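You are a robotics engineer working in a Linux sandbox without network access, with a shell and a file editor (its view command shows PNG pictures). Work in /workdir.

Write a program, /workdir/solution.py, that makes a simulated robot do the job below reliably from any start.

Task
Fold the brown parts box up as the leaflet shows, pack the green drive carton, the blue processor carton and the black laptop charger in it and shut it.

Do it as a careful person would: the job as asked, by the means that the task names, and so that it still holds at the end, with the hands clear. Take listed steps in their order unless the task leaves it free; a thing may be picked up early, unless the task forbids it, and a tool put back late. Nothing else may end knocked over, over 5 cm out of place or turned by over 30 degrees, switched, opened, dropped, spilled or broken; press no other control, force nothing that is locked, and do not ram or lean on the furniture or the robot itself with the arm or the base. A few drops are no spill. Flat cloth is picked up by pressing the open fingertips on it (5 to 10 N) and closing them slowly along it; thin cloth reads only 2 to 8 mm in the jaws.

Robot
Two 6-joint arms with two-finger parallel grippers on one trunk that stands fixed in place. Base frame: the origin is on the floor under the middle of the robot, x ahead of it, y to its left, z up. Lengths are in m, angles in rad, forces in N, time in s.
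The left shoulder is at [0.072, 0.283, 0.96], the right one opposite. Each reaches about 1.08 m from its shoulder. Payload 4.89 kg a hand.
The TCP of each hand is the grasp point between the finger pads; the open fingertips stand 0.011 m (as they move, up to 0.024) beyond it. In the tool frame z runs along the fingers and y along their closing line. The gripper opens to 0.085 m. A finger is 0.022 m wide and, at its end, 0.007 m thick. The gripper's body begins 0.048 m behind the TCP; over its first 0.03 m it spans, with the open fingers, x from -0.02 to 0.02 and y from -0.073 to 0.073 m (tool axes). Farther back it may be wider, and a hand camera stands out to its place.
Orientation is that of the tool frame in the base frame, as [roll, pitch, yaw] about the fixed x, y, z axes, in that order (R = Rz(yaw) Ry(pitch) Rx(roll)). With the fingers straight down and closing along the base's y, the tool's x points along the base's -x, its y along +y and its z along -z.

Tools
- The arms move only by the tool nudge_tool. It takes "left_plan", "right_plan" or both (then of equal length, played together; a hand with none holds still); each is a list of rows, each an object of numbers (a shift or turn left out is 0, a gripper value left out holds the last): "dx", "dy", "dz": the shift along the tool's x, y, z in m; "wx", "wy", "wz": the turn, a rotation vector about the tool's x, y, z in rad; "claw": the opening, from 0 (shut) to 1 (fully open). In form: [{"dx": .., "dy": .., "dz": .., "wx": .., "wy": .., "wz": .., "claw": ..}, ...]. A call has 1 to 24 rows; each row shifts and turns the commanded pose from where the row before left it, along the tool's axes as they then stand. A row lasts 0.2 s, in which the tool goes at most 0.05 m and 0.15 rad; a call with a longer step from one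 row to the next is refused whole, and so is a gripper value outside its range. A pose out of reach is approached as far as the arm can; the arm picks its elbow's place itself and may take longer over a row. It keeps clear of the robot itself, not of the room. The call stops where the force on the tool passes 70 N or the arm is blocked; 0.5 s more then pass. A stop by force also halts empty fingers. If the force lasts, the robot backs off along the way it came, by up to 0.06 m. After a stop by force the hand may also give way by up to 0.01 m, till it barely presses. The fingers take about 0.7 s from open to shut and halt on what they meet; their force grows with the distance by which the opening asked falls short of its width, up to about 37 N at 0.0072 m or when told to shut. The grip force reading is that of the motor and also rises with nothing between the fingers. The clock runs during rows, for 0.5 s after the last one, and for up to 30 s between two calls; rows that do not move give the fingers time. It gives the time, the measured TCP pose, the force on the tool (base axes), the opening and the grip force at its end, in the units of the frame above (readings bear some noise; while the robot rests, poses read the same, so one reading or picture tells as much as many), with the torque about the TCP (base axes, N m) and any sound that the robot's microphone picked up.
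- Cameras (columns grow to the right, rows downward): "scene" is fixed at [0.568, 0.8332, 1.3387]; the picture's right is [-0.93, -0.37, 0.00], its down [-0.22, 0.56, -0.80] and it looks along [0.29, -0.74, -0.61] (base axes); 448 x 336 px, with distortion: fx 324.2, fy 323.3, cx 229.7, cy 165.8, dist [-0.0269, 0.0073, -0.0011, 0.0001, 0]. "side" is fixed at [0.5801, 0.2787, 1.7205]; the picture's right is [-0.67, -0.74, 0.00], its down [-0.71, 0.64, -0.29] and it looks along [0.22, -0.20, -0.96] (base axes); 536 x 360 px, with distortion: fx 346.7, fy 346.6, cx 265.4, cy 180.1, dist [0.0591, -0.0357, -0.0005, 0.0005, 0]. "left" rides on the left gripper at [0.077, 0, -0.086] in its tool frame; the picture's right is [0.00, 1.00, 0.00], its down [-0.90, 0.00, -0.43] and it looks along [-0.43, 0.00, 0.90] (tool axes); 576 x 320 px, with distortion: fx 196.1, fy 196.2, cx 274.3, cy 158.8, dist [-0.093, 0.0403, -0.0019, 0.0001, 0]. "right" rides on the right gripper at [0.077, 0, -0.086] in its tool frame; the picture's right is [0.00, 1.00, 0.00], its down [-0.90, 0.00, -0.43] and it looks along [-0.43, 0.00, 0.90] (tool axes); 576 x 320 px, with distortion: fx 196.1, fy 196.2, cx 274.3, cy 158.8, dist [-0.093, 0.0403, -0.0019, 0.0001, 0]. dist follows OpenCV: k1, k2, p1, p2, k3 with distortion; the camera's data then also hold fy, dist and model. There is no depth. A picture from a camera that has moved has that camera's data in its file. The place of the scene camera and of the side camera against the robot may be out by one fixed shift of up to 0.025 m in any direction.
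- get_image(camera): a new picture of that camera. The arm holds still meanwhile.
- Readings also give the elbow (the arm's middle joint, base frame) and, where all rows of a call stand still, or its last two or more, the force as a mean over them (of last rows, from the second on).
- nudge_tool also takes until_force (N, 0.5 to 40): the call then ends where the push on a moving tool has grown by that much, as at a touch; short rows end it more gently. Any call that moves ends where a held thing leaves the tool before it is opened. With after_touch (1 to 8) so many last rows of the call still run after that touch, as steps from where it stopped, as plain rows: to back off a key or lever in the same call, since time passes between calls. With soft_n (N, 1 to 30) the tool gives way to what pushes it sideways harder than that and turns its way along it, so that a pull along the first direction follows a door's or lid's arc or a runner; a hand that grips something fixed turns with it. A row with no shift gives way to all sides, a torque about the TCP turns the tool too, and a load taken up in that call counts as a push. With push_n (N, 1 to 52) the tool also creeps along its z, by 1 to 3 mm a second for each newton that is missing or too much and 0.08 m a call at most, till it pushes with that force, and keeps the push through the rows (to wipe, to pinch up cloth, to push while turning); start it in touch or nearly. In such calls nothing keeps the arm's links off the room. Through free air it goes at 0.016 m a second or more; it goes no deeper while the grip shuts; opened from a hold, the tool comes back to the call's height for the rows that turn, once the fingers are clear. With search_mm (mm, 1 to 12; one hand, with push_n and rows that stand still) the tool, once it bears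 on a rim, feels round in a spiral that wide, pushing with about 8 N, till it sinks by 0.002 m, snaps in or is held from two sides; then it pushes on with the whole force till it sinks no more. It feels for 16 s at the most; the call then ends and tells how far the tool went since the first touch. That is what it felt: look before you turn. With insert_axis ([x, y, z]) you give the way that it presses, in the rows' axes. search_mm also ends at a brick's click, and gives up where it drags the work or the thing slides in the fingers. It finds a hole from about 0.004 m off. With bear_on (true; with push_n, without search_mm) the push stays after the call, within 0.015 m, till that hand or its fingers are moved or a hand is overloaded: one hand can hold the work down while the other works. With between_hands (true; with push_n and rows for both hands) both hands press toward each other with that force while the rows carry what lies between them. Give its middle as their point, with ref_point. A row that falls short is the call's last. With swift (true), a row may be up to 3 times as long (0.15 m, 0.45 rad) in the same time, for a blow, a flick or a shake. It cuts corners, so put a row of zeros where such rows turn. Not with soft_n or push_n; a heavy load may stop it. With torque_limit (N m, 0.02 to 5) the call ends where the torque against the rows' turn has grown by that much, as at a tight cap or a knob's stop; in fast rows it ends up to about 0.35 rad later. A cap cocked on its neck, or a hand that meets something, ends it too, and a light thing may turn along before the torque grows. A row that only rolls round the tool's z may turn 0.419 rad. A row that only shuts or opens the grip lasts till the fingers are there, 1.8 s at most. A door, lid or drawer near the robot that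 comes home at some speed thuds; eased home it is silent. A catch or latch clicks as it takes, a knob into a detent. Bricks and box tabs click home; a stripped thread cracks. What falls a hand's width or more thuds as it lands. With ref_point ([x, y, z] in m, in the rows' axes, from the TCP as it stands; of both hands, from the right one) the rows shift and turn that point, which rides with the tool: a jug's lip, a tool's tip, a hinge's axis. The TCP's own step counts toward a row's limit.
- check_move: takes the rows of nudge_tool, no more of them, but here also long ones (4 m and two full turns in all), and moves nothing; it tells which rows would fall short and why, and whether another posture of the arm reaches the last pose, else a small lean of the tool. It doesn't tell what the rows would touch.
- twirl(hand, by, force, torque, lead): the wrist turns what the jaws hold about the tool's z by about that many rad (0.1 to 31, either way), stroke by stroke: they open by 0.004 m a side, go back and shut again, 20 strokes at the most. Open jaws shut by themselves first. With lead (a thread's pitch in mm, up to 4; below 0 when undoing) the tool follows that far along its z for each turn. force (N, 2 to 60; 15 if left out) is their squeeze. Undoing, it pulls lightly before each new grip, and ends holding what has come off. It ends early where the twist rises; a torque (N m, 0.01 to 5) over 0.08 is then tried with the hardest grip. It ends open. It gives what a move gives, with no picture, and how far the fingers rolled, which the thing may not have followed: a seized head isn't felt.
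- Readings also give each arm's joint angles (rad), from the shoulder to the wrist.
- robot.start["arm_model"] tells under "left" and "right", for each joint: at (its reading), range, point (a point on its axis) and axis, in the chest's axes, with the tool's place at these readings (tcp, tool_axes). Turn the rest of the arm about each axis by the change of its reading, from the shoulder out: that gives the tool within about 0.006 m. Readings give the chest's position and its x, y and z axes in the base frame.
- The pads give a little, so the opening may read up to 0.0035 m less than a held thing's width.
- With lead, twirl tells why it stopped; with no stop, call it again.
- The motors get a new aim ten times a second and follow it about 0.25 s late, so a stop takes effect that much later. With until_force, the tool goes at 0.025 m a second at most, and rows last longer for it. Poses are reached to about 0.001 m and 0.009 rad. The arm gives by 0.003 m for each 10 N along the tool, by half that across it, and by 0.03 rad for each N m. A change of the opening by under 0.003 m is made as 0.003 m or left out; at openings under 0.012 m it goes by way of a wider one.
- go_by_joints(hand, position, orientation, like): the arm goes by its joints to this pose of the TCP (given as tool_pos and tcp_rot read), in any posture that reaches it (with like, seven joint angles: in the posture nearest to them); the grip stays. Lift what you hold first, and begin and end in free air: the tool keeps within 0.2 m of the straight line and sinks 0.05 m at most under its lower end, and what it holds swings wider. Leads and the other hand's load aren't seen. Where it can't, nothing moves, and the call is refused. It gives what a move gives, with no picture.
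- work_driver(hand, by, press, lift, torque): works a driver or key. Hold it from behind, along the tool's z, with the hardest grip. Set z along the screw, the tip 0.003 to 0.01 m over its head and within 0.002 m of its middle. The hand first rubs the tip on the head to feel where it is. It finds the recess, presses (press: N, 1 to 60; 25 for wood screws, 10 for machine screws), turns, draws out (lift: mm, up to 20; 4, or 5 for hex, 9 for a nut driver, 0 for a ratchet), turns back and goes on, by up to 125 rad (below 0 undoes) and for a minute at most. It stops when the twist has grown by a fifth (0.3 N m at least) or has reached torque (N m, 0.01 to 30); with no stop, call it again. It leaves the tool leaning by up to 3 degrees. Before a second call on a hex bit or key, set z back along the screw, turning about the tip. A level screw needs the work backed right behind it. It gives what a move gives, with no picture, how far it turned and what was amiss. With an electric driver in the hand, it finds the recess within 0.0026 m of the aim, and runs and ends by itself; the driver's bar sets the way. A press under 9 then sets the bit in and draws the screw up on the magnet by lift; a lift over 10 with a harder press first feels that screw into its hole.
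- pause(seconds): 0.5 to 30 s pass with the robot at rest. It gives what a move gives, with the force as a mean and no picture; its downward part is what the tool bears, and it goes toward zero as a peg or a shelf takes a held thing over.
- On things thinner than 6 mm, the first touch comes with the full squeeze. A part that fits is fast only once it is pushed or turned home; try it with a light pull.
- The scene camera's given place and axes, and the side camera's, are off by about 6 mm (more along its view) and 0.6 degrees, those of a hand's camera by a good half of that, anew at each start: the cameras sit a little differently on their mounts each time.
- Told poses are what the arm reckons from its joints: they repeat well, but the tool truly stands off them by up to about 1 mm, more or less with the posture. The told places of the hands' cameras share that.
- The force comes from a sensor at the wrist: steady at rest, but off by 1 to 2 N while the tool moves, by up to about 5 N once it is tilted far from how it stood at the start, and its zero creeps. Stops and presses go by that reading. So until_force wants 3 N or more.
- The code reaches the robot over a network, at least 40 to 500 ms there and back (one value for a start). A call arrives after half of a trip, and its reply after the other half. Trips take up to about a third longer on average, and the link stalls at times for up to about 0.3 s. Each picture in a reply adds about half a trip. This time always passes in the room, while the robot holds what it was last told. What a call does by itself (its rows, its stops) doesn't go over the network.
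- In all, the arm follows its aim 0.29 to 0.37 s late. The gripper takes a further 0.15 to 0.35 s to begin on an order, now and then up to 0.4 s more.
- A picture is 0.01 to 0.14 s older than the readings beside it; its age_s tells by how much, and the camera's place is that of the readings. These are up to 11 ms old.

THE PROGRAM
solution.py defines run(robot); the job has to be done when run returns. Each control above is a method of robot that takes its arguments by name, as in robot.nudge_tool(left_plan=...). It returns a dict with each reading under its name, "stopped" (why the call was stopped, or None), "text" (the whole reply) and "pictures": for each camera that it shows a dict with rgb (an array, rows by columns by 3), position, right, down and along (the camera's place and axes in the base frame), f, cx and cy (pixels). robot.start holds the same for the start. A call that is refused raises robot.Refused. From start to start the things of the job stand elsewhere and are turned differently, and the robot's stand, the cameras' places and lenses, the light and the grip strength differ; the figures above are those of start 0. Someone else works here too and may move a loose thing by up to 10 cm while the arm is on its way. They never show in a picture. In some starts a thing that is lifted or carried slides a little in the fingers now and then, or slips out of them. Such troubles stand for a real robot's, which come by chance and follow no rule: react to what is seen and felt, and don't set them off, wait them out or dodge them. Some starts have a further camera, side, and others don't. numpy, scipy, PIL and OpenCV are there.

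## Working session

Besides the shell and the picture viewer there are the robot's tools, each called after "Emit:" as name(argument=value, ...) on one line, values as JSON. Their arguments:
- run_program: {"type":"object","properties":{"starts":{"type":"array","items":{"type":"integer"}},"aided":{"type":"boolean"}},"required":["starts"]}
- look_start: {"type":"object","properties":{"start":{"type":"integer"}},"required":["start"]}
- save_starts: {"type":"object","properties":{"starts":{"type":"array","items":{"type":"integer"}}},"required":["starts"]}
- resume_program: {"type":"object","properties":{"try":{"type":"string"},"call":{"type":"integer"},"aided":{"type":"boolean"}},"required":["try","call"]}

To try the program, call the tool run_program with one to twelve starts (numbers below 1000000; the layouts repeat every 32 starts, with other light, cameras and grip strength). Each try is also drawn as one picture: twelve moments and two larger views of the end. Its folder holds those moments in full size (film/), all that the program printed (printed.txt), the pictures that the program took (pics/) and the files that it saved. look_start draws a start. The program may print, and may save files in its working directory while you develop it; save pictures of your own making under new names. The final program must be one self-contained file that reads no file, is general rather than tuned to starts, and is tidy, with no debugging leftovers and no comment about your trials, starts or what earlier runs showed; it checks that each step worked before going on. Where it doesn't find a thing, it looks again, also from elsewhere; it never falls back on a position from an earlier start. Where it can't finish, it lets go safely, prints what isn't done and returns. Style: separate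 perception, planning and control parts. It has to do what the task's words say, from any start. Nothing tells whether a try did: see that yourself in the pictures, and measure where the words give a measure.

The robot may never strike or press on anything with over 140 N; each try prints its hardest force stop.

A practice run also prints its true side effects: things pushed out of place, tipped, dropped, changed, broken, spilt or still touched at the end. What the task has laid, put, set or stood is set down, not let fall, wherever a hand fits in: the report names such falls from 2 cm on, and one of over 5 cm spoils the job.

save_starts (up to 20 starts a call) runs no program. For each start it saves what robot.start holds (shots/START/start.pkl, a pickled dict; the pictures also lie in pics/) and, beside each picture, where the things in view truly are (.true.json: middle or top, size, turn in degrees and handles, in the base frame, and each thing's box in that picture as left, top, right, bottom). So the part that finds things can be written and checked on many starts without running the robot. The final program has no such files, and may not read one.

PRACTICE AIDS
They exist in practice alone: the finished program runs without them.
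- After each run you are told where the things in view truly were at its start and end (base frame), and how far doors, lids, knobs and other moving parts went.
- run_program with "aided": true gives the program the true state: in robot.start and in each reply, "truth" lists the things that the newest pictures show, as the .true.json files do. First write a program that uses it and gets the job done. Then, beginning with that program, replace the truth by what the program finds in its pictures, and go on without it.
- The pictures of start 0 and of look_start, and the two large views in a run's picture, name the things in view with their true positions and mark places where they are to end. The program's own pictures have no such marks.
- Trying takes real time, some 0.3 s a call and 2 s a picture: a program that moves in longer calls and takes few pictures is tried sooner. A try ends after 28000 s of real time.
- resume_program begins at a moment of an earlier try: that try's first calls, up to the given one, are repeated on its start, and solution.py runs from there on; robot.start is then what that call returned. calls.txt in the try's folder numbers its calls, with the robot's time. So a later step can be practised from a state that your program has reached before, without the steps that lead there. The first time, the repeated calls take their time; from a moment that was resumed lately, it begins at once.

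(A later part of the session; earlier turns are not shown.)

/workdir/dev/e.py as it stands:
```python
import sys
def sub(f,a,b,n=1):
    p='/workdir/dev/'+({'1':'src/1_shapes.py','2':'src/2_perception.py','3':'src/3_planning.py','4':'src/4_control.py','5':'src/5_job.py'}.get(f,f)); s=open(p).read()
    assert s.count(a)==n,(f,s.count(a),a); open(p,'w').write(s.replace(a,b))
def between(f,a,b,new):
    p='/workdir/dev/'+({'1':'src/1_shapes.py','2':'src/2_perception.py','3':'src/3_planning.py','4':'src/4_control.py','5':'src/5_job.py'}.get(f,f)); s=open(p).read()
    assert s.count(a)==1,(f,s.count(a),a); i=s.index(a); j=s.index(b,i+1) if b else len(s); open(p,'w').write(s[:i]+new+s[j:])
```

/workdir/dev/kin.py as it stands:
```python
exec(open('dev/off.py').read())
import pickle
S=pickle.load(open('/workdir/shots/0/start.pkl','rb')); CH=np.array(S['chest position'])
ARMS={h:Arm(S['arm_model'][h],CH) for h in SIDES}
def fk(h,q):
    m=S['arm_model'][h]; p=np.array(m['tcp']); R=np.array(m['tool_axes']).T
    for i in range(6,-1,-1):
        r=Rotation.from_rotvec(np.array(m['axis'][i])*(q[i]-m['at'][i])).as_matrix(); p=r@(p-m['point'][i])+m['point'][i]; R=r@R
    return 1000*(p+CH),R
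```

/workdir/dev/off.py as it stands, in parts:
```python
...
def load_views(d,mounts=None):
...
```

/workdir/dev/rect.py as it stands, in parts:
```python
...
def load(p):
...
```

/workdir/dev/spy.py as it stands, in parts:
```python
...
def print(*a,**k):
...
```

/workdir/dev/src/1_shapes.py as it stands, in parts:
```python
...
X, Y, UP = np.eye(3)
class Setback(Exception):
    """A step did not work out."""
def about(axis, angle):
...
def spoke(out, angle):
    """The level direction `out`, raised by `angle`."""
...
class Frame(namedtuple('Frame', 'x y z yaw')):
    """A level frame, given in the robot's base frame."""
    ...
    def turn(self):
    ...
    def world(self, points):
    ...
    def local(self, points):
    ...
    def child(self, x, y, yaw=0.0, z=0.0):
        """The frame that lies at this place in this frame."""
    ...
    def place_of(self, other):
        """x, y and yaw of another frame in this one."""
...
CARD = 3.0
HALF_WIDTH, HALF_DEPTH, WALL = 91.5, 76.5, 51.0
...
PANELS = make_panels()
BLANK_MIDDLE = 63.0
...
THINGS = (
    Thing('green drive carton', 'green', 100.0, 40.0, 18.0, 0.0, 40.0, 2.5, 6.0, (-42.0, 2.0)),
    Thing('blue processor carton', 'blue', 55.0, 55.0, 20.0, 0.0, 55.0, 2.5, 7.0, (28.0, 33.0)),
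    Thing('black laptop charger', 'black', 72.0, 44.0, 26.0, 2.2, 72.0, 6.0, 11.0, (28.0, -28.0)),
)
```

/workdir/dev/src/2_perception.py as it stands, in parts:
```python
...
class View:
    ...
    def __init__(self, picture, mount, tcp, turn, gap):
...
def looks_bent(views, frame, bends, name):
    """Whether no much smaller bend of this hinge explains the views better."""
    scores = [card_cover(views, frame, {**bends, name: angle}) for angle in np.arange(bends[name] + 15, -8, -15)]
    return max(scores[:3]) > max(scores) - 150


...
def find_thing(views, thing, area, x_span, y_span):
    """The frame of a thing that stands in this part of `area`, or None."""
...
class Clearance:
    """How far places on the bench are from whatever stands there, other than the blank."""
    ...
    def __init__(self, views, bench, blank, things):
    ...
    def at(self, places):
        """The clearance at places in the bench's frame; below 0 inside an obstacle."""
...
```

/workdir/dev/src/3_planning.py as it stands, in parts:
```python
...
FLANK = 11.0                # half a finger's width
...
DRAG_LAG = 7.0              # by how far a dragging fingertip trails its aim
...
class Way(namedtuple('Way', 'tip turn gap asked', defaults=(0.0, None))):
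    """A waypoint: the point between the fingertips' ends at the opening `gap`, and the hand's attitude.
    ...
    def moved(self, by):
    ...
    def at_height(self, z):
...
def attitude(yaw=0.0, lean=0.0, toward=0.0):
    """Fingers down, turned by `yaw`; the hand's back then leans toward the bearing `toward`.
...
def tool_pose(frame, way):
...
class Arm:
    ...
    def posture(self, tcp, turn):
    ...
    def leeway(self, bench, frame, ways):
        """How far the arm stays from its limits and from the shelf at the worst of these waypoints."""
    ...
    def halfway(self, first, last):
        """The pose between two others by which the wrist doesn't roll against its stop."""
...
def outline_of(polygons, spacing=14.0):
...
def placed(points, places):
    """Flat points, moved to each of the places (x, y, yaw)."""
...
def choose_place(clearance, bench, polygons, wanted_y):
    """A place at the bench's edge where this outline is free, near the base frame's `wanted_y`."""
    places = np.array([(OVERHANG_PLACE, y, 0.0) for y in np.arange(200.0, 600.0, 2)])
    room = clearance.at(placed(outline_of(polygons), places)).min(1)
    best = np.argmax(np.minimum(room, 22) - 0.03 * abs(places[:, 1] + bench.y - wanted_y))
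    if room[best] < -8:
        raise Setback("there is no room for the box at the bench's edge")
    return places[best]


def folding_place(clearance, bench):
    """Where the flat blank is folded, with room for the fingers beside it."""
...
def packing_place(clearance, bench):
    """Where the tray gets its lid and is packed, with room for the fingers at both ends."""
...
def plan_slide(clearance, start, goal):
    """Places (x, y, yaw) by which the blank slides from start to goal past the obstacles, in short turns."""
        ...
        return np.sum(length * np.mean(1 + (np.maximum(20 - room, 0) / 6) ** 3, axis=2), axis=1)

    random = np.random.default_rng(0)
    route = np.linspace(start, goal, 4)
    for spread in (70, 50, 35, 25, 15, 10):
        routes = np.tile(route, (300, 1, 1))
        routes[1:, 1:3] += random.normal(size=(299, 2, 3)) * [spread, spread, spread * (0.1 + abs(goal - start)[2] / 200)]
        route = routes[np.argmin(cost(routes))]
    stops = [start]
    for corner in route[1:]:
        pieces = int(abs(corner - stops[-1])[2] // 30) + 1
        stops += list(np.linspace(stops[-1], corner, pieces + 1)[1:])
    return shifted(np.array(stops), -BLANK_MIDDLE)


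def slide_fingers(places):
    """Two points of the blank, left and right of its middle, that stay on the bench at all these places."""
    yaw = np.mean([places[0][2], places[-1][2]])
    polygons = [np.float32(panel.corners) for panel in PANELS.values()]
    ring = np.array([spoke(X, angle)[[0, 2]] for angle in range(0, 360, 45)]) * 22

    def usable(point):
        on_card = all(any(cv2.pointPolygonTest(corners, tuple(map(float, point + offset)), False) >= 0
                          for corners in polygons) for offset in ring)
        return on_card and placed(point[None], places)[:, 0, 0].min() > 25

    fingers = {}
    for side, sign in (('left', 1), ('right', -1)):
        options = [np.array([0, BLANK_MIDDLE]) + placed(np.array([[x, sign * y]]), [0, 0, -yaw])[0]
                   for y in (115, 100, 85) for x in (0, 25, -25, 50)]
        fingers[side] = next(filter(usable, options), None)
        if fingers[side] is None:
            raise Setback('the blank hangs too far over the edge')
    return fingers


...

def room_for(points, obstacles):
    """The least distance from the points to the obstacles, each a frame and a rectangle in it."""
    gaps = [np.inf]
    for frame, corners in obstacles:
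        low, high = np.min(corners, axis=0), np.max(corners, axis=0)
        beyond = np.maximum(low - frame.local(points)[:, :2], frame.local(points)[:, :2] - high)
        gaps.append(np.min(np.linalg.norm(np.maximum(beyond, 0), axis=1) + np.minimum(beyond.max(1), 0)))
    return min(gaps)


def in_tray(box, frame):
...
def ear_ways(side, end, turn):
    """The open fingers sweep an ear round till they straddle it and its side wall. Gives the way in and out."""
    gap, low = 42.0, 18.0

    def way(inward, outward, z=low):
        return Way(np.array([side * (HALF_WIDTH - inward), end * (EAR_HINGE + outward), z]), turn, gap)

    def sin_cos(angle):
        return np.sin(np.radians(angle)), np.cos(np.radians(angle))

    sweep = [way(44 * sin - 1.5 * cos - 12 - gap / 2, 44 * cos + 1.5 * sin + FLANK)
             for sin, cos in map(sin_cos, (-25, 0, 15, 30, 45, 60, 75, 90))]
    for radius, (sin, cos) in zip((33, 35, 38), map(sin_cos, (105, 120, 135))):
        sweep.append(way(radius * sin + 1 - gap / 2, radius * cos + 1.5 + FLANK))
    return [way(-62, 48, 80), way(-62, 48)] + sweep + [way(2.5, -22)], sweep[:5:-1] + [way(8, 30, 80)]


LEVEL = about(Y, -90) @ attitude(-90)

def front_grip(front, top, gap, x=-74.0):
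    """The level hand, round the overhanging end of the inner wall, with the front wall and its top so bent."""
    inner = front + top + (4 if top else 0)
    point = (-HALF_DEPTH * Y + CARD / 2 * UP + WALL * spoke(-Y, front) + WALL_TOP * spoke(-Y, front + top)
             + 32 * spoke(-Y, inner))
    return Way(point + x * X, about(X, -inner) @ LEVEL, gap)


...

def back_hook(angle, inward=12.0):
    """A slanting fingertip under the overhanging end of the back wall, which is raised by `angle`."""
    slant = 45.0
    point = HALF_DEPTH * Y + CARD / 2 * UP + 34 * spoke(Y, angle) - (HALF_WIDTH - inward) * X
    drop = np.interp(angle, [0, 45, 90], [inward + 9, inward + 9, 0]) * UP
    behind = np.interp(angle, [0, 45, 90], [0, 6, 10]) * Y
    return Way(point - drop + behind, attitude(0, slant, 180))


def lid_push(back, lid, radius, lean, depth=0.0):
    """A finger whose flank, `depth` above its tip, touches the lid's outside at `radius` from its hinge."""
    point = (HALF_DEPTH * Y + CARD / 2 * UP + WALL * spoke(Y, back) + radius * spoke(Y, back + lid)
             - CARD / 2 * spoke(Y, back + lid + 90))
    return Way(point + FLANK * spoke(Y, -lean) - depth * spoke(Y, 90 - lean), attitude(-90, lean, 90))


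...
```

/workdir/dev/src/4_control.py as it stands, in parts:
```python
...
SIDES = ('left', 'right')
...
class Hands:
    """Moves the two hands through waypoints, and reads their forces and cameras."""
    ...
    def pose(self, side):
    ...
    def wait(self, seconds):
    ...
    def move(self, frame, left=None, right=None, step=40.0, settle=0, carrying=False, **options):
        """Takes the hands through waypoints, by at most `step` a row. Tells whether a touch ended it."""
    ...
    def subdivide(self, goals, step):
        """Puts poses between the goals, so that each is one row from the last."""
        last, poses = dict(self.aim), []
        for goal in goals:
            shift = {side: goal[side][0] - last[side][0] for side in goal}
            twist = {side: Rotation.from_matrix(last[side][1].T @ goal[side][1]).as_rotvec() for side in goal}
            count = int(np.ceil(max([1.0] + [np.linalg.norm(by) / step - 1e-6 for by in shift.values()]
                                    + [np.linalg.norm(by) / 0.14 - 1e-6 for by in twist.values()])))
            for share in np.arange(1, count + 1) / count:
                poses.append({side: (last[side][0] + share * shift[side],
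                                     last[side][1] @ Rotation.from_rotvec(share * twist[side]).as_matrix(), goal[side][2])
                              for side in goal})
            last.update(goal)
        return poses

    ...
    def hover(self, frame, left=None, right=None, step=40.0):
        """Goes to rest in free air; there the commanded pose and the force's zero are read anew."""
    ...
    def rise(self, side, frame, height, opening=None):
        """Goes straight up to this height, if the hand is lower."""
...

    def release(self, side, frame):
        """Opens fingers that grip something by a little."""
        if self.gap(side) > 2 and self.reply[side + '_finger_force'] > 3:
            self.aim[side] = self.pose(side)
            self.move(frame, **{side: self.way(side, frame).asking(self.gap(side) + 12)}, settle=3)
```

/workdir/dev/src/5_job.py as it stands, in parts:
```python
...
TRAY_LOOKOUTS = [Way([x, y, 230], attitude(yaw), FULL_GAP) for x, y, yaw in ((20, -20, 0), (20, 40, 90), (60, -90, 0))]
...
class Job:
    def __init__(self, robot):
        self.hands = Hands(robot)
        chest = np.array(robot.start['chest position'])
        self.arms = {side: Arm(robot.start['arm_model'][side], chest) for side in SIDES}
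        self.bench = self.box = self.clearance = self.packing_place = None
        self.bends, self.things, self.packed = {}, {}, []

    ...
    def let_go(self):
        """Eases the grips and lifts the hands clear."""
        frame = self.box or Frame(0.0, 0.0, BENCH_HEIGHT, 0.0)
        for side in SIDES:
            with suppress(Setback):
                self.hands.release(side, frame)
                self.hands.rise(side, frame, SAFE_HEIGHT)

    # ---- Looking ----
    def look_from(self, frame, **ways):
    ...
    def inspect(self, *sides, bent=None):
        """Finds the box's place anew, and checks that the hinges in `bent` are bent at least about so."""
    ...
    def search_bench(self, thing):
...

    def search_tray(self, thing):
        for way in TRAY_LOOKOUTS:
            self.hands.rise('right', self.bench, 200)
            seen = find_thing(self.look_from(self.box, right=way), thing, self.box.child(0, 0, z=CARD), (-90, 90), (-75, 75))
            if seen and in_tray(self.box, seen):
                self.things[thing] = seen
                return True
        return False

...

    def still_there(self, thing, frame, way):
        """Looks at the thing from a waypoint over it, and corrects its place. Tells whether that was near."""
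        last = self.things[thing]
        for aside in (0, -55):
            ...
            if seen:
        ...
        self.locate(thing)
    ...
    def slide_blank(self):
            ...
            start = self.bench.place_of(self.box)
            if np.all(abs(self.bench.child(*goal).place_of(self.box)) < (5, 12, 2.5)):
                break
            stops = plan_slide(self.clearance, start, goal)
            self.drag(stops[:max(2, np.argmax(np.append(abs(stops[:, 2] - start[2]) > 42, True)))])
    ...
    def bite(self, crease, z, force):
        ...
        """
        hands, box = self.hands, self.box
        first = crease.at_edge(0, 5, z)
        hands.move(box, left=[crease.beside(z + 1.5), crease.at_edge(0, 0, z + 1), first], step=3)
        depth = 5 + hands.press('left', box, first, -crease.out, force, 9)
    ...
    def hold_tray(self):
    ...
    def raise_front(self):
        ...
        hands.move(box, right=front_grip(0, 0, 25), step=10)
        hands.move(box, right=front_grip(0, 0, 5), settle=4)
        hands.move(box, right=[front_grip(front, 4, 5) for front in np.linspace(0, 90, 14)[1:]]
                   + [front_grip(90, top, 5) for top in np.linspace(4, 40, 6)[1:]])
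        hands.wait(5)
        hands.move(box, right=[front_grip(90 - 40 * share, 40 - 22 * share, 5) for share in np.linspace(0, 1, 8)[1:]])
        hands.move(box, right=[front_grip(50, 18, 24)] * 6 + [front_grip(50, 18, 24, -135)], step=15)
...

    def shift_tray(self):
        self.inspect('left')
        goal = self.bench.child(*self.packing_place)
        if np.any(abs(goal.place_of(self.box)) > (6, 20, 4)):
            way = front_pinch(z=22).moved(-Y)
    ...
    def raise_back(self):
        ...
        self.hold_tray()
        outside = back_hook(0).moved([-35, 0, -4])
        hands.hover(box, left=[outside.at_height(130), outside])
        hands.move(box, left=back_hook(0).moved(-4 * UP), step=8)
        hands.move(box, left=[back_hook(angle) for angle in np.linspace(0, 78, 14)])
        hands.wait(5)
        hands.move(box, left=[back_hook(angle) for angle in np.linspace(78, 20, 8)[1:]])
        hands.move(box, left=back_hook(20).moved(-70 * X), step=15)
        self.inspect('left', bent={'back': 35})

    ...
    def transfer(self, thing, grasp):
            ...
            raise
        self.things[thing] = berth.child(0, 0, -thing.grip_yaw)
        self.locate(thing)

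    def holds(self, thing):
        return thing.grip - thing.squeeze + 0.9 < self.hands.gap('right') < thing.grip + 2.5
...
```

```bash
cd /workdir/dev && cat > /tmp/ed.py <<'EOF'
from e import *
between('3',"def slide_fingers(","def room_for(",'''def finger_spots(places, sign):
    """Points of the blank to the left (1) or right (-1) of its middle that stay on the bench at all these places.

    The farthest from the middle come first, as they turn the blank best.
    """
    yaw = np.mean([places[0][2], places[-1][2]])
    polygons = [np.float32(panel.corners) for panel in PANELS.values()]
    ring = np.array([spoke(X, angle)[[0, 2]] for angle in range(0, 360, 45)]) * 22
    for radius, aside in itertools.product((175, 160, 140, 115, 100, 85), (0, 15, -15, 30, -30)):
        point = np.array([0, BLANK_MIDDLE]) + placed(np.array([[0, sign * radius]]), [0, 0, aside - yaw])[0]
        on_card = all(any(cv2.pointPolygonTest(corners, tuple(map(float, point + offset)), False) >= 0
                          for corners in polygons) for offset in ring)
        if on_card and placed(point[None], places)[:, 0, 0].min() > 25:
            yield point


def plan_drag(arms, bench, stops):
    """Waypoints in the bench's frame for the two fingertips that take the blank through the stops."""
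    places = np.vstack([np.linspace(start, end, 5)[:-1] for start, end in zip(stops, stops[1:])] + [stops[-1]])

    def paths(sign, turns):
        for point in finger_spots(places, sign):
            track = placed(point[None], places)[:, 0]
            last_leg = track[-1] - track[-2]
            track = np.vstack([track, track[-1] + DRAG_LAG * last_leg / max(np.linalg.norm(last_leg), 0.5)])
            yield from ([Way(np.append(spot, 0), turn) for spot in track] for turn in turns)

    leans = ((15, -90), (0, 0), (15, -150), (30, -150), (40, -170))
    options = {'left': paths(1, [attitude(0, 15, 90)]), 'right': paths(-1, [attitude(0, *lean) for lean in leans])}
    chosen = {side: next((path for path in options[side] if arms[side].leeway(bench, bench, path) > 15), None)
              for side in options}
    if None in chosen.values():
        raise Setback('there is no room for the hands on the blank')
    return chosen


''')
sub('3',"    stops = [start]\n    for corner in route[1:]:","    if np.hypot(*(goal - start)[:2]) < 25 and abs(goal - start)[2] > 2:\n        route[1:3, 0] += 25         # it turns more readily while it slides\n    stops = [start]\n    for corner in route[1:]:")
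sub('3',"    room = clearance.at(placed(outline_of(polygons), places)).min(1)\n","    rings = [np.mean(corners, axis=0) * (1 - share) + np.array(corners) * share\n             for corners in polygons for share in (1.0, 0.7, 0.4, 0.1)]\n    room = clearance.at(placed(outline_of(rings), places)).min(1)\n")
sub('3',"for sin, cos in map(sin_cos, (-25, 0, 15, 30, 45, 60, 75, 90))]","for sin, cos in map(sin_cos, (-25, 0, 15, 30, 45, 60, 75, 90))]")
sub('3',"return [way(-62, 48, 80), way(-62, 48)] + sweep","return [way(-80, 44, 80), way(-80, 44)] + sweep")
sub('2',"max(scores) - 150","max(scores) - 60")
sub('3',"LEVEL = about(Y, -90) @ attitude(-90)","LEVEL = about(Y, -83) @ attitude(-90)       # a little downward, or the wrist meets its stop")
sub('3',"    return Way(point + x * X, about(X, -inner) @ LEVEL, gap)","    return Way(point + x * X - 0.8 * spoke(-Y, inner + 90), about(X, -inner) @ LEVEL, gap)")
between('3',"def back_hook(","def lid_push(",'''def back_hook(angle):
    """A slanting fingertip under the overhanging end of the back wall, which is raised by `angle`.

    It slants more as it goes, to stay under the lid's wing.
    """
    slant, radius, inward = np.interp(angle, [0, 80], [50, 66]), np.interp(angle, [0, 80], [26, 40]), 12.0
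    point = HALF_DEPTH * Y + CARD / 2 * (UP + spoke(Y, angle - 90)) + radius * spoke(Y, angle) - HALF_WIDTH * X
    drop = inward / np.tan(np.radians(slant)) + FLANK / np.sin(np.radians(slant))
    return Way(point + [inward, 12, -drop], attitude(10, slant, 190))


''')
sub('5',"""        outside = back_hook(0).moved([-35, 0, -4])
        hands.hover(box, left=[outside.at_height(130), outside])
        hands.move(box, left=back_hook(0).moved(-4 * UP), step=8)
        hands.move(box, left=[back_hook(angle) for angle in np.linspace(0, 78, 14)])
        hands.wait(5)
        hands.move(box, left=[back_hook(angle) for angle in np.linspace(78, 20, 8)[1:]])
""","""        outside = back_hook(0).moved([-35, 0, -4])
        hands.hover(box, left=[outside.at_height(130), outside])
        if hands.move(box, left=[back_hook(0).moved(-4 * UP)] + [back_hook(angle) for angle in np.linspace(0, 84, 14)],
                      step=5, until_force=25):
            raise Setback('the back wall jams')
        hands.wait(5)
        hands.move(box, left=[back_hook(angle) for angle in np.linspace(84, 20, 8)[1:]])
""")
sub('5',"        hands, box = self.hands, self.box\n        self.hold_tray()\n","        self.shift_tray()\n        hands, box = self.hands, self.box\n        self.hold_tray()\n")
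sub('5',"    def shift_tray(self):\n        self.inspect('left')\n","    def shift_tray(self):\n        if self.hands.bearing:\n            self.inspect(*self.hands.bearing)\n")
sub('5',"front_grip(0, 0, 5), settle=4","front_grip(0, 0, 5.5), settle=4")
sub('5',"front_grip(front, 4, 5)","front_grip(front, 4, 5.5)")
sub('5',"front_grip(90, top, 5)","front_grip(90, top, 5.5)")
sub('5',"40 - 22 * share, 5)","40 - 22 * share, 5.5)")
sub('5',"""            if np.all(abs(self.bench.child(*goal).place_of(self.box)) < (5, 12, 2.5)):
                break
""","""            x, y, yaw = self.bench.child(*goal).place_of(self.box)
            if abs(x) < 6 and abs(y) < 12 and abs(yaw) < 4 and abs(x + 160 * np.radians(yaw)) < 8:
                break
""")
sub('5',"                self.hands.release(side, frame)\n","                self.hands.release(side, frame)\n                self.hands.draw_out(side, frame)\n")
sub('4',"    def release(self, side, frame):",'''    def draw_out(self, side, frame):
        """Draws a low, slanting hand back, as it may be under something."""
        way = self.way(side, frame)
        if way.turn[2, 2] > -0.7 and way.tip[2] < 100 and way.turn[0, 2] > 0.6:
            self.aim[side] = self.pose(side)
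            self.move(frame, **{side: way.moved(-50 * X)}, step=10)

    def release(self, side, frame):''')
sub('4',"    def __init__(self, robot):\n        self.robot, self.reply = robot, robot.start\n","    def __init__(self, robot, arms):\n        self.robot, self.arms, self.reply = robot, arms, robot.start\n")
sub('5',"        self.hands = Hands(robot)\n","")
sub('5',"        self.bench = self.box = self.clearance","        self.hands = Hands(robot, self.arms)\n        self.bench = self.box = self.clearance")
sub('4',"""        last, poses = dict(self.aim), []
        for goal in goals:
""","""        last, poses, stops = dict(self.aim), [], []
        for before, goal in zip([last] + goals, goals):
            if any(np.trace(before[side][1].T @ goal[side][1]) < 2 for side in goal):
                stops.append({side: self.arms[side].halfway(before[side], goal[side]) for side in goal})
            stops.append(goal)
        for goal in stops:
""")
between('5',"    def search_tray(","    def still_there(",'''    def search_tray(self, thing, area, x_span=(-90, 90), y_span=(-75, 75)):
        for way in TRAY_LOOKOUTS:
            self.hands.rise('right', self.bench, 200)
            seen = find_thing(self.look_from(self.box, right=way), thing, area, x_span, y_span)
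            if seen and in_tray(self.box, seen):
                self.things[thing] = seen
                return True
        return False

    def locate(self, thing):
        searches = [self.search_bench, partial(self.search_tray, area=self.box.child(0, 0, z=CARD))]
        if thing in self.things and in_tray(self.box, self.things[thing]):
            searches.reverse()
        if not any(search(thing) for search in searches):
            raise Setback(f"the {thing.name} isn't in view")

''')
sub('5',"""        self.things[thing] = berth.child(0, 0, -thing.grip_yaw)
        self.locate(thing)
""","""        self.things[thing] = berth.child(0, 0, -thing.grip_yaw)
        if not self.search_tray(thing, berth, (-24, 24), (-24, 24)):
            self.search_bench(thing)
""")
EOF
PYTHONPATH=. python3 /tmp/ed.py; cd /workdir; cat > /tmp/a.py <<'EOF'
exec(open('dev/kin.py').read())
a=ARMS['right']; bench=Frame(580,-220,740,0)
for w0,w1 in ((Way([140,150,200],attitude(-90,35,180)),Way([130,110,240],attitude(90))),(Way([-70,200,125],LEVEL),Way([58,260,200],attitude(90))),(Way([140,150,200],attitude(-120)),Way([130,110,240],attitude(170)))):
    p0,p1=(*tool_pose(bench,w0),1),(*tool_pose(bench,w1),1); m=a.halfway(p0,p1)
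    print([round(a.posture(*p[:2]).roll) for p in (p0,m,p1)],[p[1][:,2].round(2).tolist() for p in (p0,m,p1)])
for bx,by in ((634,92),(634,200),(690,92)):
    box=Frame(bx,by,740,0); print([round(ARMS['left'].posture(*tool_pose(box,w)).pitch) for w in (back_hook(0).moved([-35,0,-4]),back_hook(0),back_hook(40),back_hook(84),back_hook(20).moved(-70*X))],[round(a.posture(*tool_pose(box,w)).pitch) for w in [Way([-125, -166, 70], LEVEL, 25),front_grip(0,0,25,-120),front_grip(0,0,5),front_grip(45,4,5),front_grip(90,40,5),front_grip(50,18,24,-135)]])
for run in ('036_start0','036_start1','036_start5','036_start13','036_start22','036_start28'):
    st=json.load(open('runs/%s/states.json'%run))['1']; bench=Frame(*st['bench']); box=Frame(*st['box']); M={k:np.array(v) for k,v in st['mounts'].items()}
    V=list(load_views(run,M).values())[:4]; c=Clearance(V,bench,box,{t:Frame(*st['packed'][t.colour]) for t in THINGS}); goal=folding_place(c,bench); start=bench.place_of(box); t0=time.time()
    stops=plan_slide(c,start,goal); s=''
    for k in range(6):
        n=max(2,np.argmax(np.append(abs(stops[:,2]-stops[0,2])>42,True))); P=plan_drag(ARMS,bench,stops[:n]); f=bench.child(*stops[0])
        s+=' L%s R%s'%tuple(np.int32(f.local(bench.world(P[h][0].tip))[:2]) for h in SIDES)
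        stops=stops[n-1:]
        if len(stops)<2: break
    print(run,goal[1]+bench.y,packing_place(c,bench)[1]+bench.y,s,'%.1f'%(time.time()-t0))
EOF
python3 /tmp/a.py
```

```text
[108, 12, -75] [[0.57, -0.0, -0.82], [0.29, 0.3, -0.91], [0.0, 0.0, -1.0]]
[98, 16, -62] [[0.99, 0.0, -0.12], [0.5, 0.66, -0.56], [0.0, 0.0, -1.0]]
[138, -9, -155] [[0.0, 0.0, -1.0], [0.0, 0.0, -1.0], [0.0, 0.0, -1.0]]
[239, 234, 244, 251, 248] [266, 269, 266, 258, 260, 261]
[257, 249, 260, 268, 271] [249, 253, 251, 243, 246, 246]
[232, 228, 238, 245, 241] [262, 265, 261, 254, 255, 258]
036_start0 159.01040624080665 109.01040624080665  L[ 16 237] R[ -16 -111] 0.6
036_start1 271.3798328000356 199.37983280003562  L[-29 235] R[  29 -109] 0.5
036_start5 93.25336051290475 51.25336051290475  L[-115  -68] R[ 77 219] L[-117  -13] R[ 93 167] L[-113   44] R[114  51] L[-87 214] R[99  5] L[-102  204] R[102 -78] L[  9 237] R[  36 -108] 0.7
036_start13 219.45357088729253 147.45357088729253  L[-11 237] R[  55 -102] 0.6
036_start22 91.33981773840526 53.33981773840526  L[ 13 237] R[ -13 -111] 0.6
036_start28 160.28547898468045 110.28547898468045  L[ 95 209] R[-95 -83] L[ 25 236] R[ -25 -110] 0.6
```

```bash
cd /workdir/dev && cat > /tmp/ed.py <<'EOF'
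from e import *
between('3',"    def paths(sign, turns):","def room_for(",'''    def best_path(side, sign, leans):
        options = []
        for point in itertools.islice(finger_spots(places, sign), 12):
            track = placed(point[None], places)[:, 0]
            last_leg = track[-1] - track[-2]
            track = np.vstack([track, track[-1] + DRAG_LAG * last_leg / max(np.linalg.norm(last_leg), 0.5)])
            for lean in leans:
                path = [Way(np.append(spot, 0), attitude(0, *lean)) for spot in track]
                options.append((arms[side].leeway(bench, bench, path), path))
                if options[-1][0] > 15:
                    return path
        leeway, path = max(options, key=lambda option: option[0], default=(-1, None))
        if leeway < 0:
            raise Setback(f'there is no room for the {side} hand on the blank')
        return path

    return {'left': best_path('left', 1, [(15, 90)]),
            'right': best_path('right', -1, [(15, -90), (0, 0), (15, -150), (30, -150), (40, -170)])}


''')
EOF
PYTHONPATH=. python3 /tmp/ed.py; cd /workdir; python3 /tmp/a.py | tail -6; python3 dev/build.py 22; cat > dev/sum <<'EOF'
#!/bin/bash
# sum RUNPREFIX: short report
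cd /workdir; for d in runs/$1*; do echo "-- $d: $(grep '^== ' $d/log.txt | sed -E 's/^== ([0-9]+) .*\(t=([0-9]+)\).*/\1@\2/' | tr '\n' ' ' | cut -c1-330)"; grep -n -E '^!!|Traceback|passed its limit|left the tool.*[0-9]N.*carry' $d/log.txt | cut -c1-150; done
EOF
chmod +x dev/sum
```

```text
036_start0 159.01040624080665 109.01040624080665  L[ 16 237] R[ -16 -111] 0.5
036_start1 271.3798328000356 199.37983280003562  L[-29 235] R[  29 -109] 0.6
036_start5 93.25336051290475 51.25336051290475  L[-115  -68] R[ 77 219] L[-117  -13] R[ 93 167] L[-113   44] R[114  51] L[-87 214] R[99  5] L[-102  204] R[102 -78] L[  9 237] R[  36 -108] 0.7
036_start13 219.45357088729253 147.45357088729253  L[-11 237] R[  55 -102] 0.6
036_start22 91.33981773840526 53.33981773840526  L[ 13 237] R[ -13 -111] 0.5
036_start28 160.28547898468045 110.28547898468045  L[ 95 209] R[-95 -83] L[ 25 236] R[ -25 -110] 0.6
```

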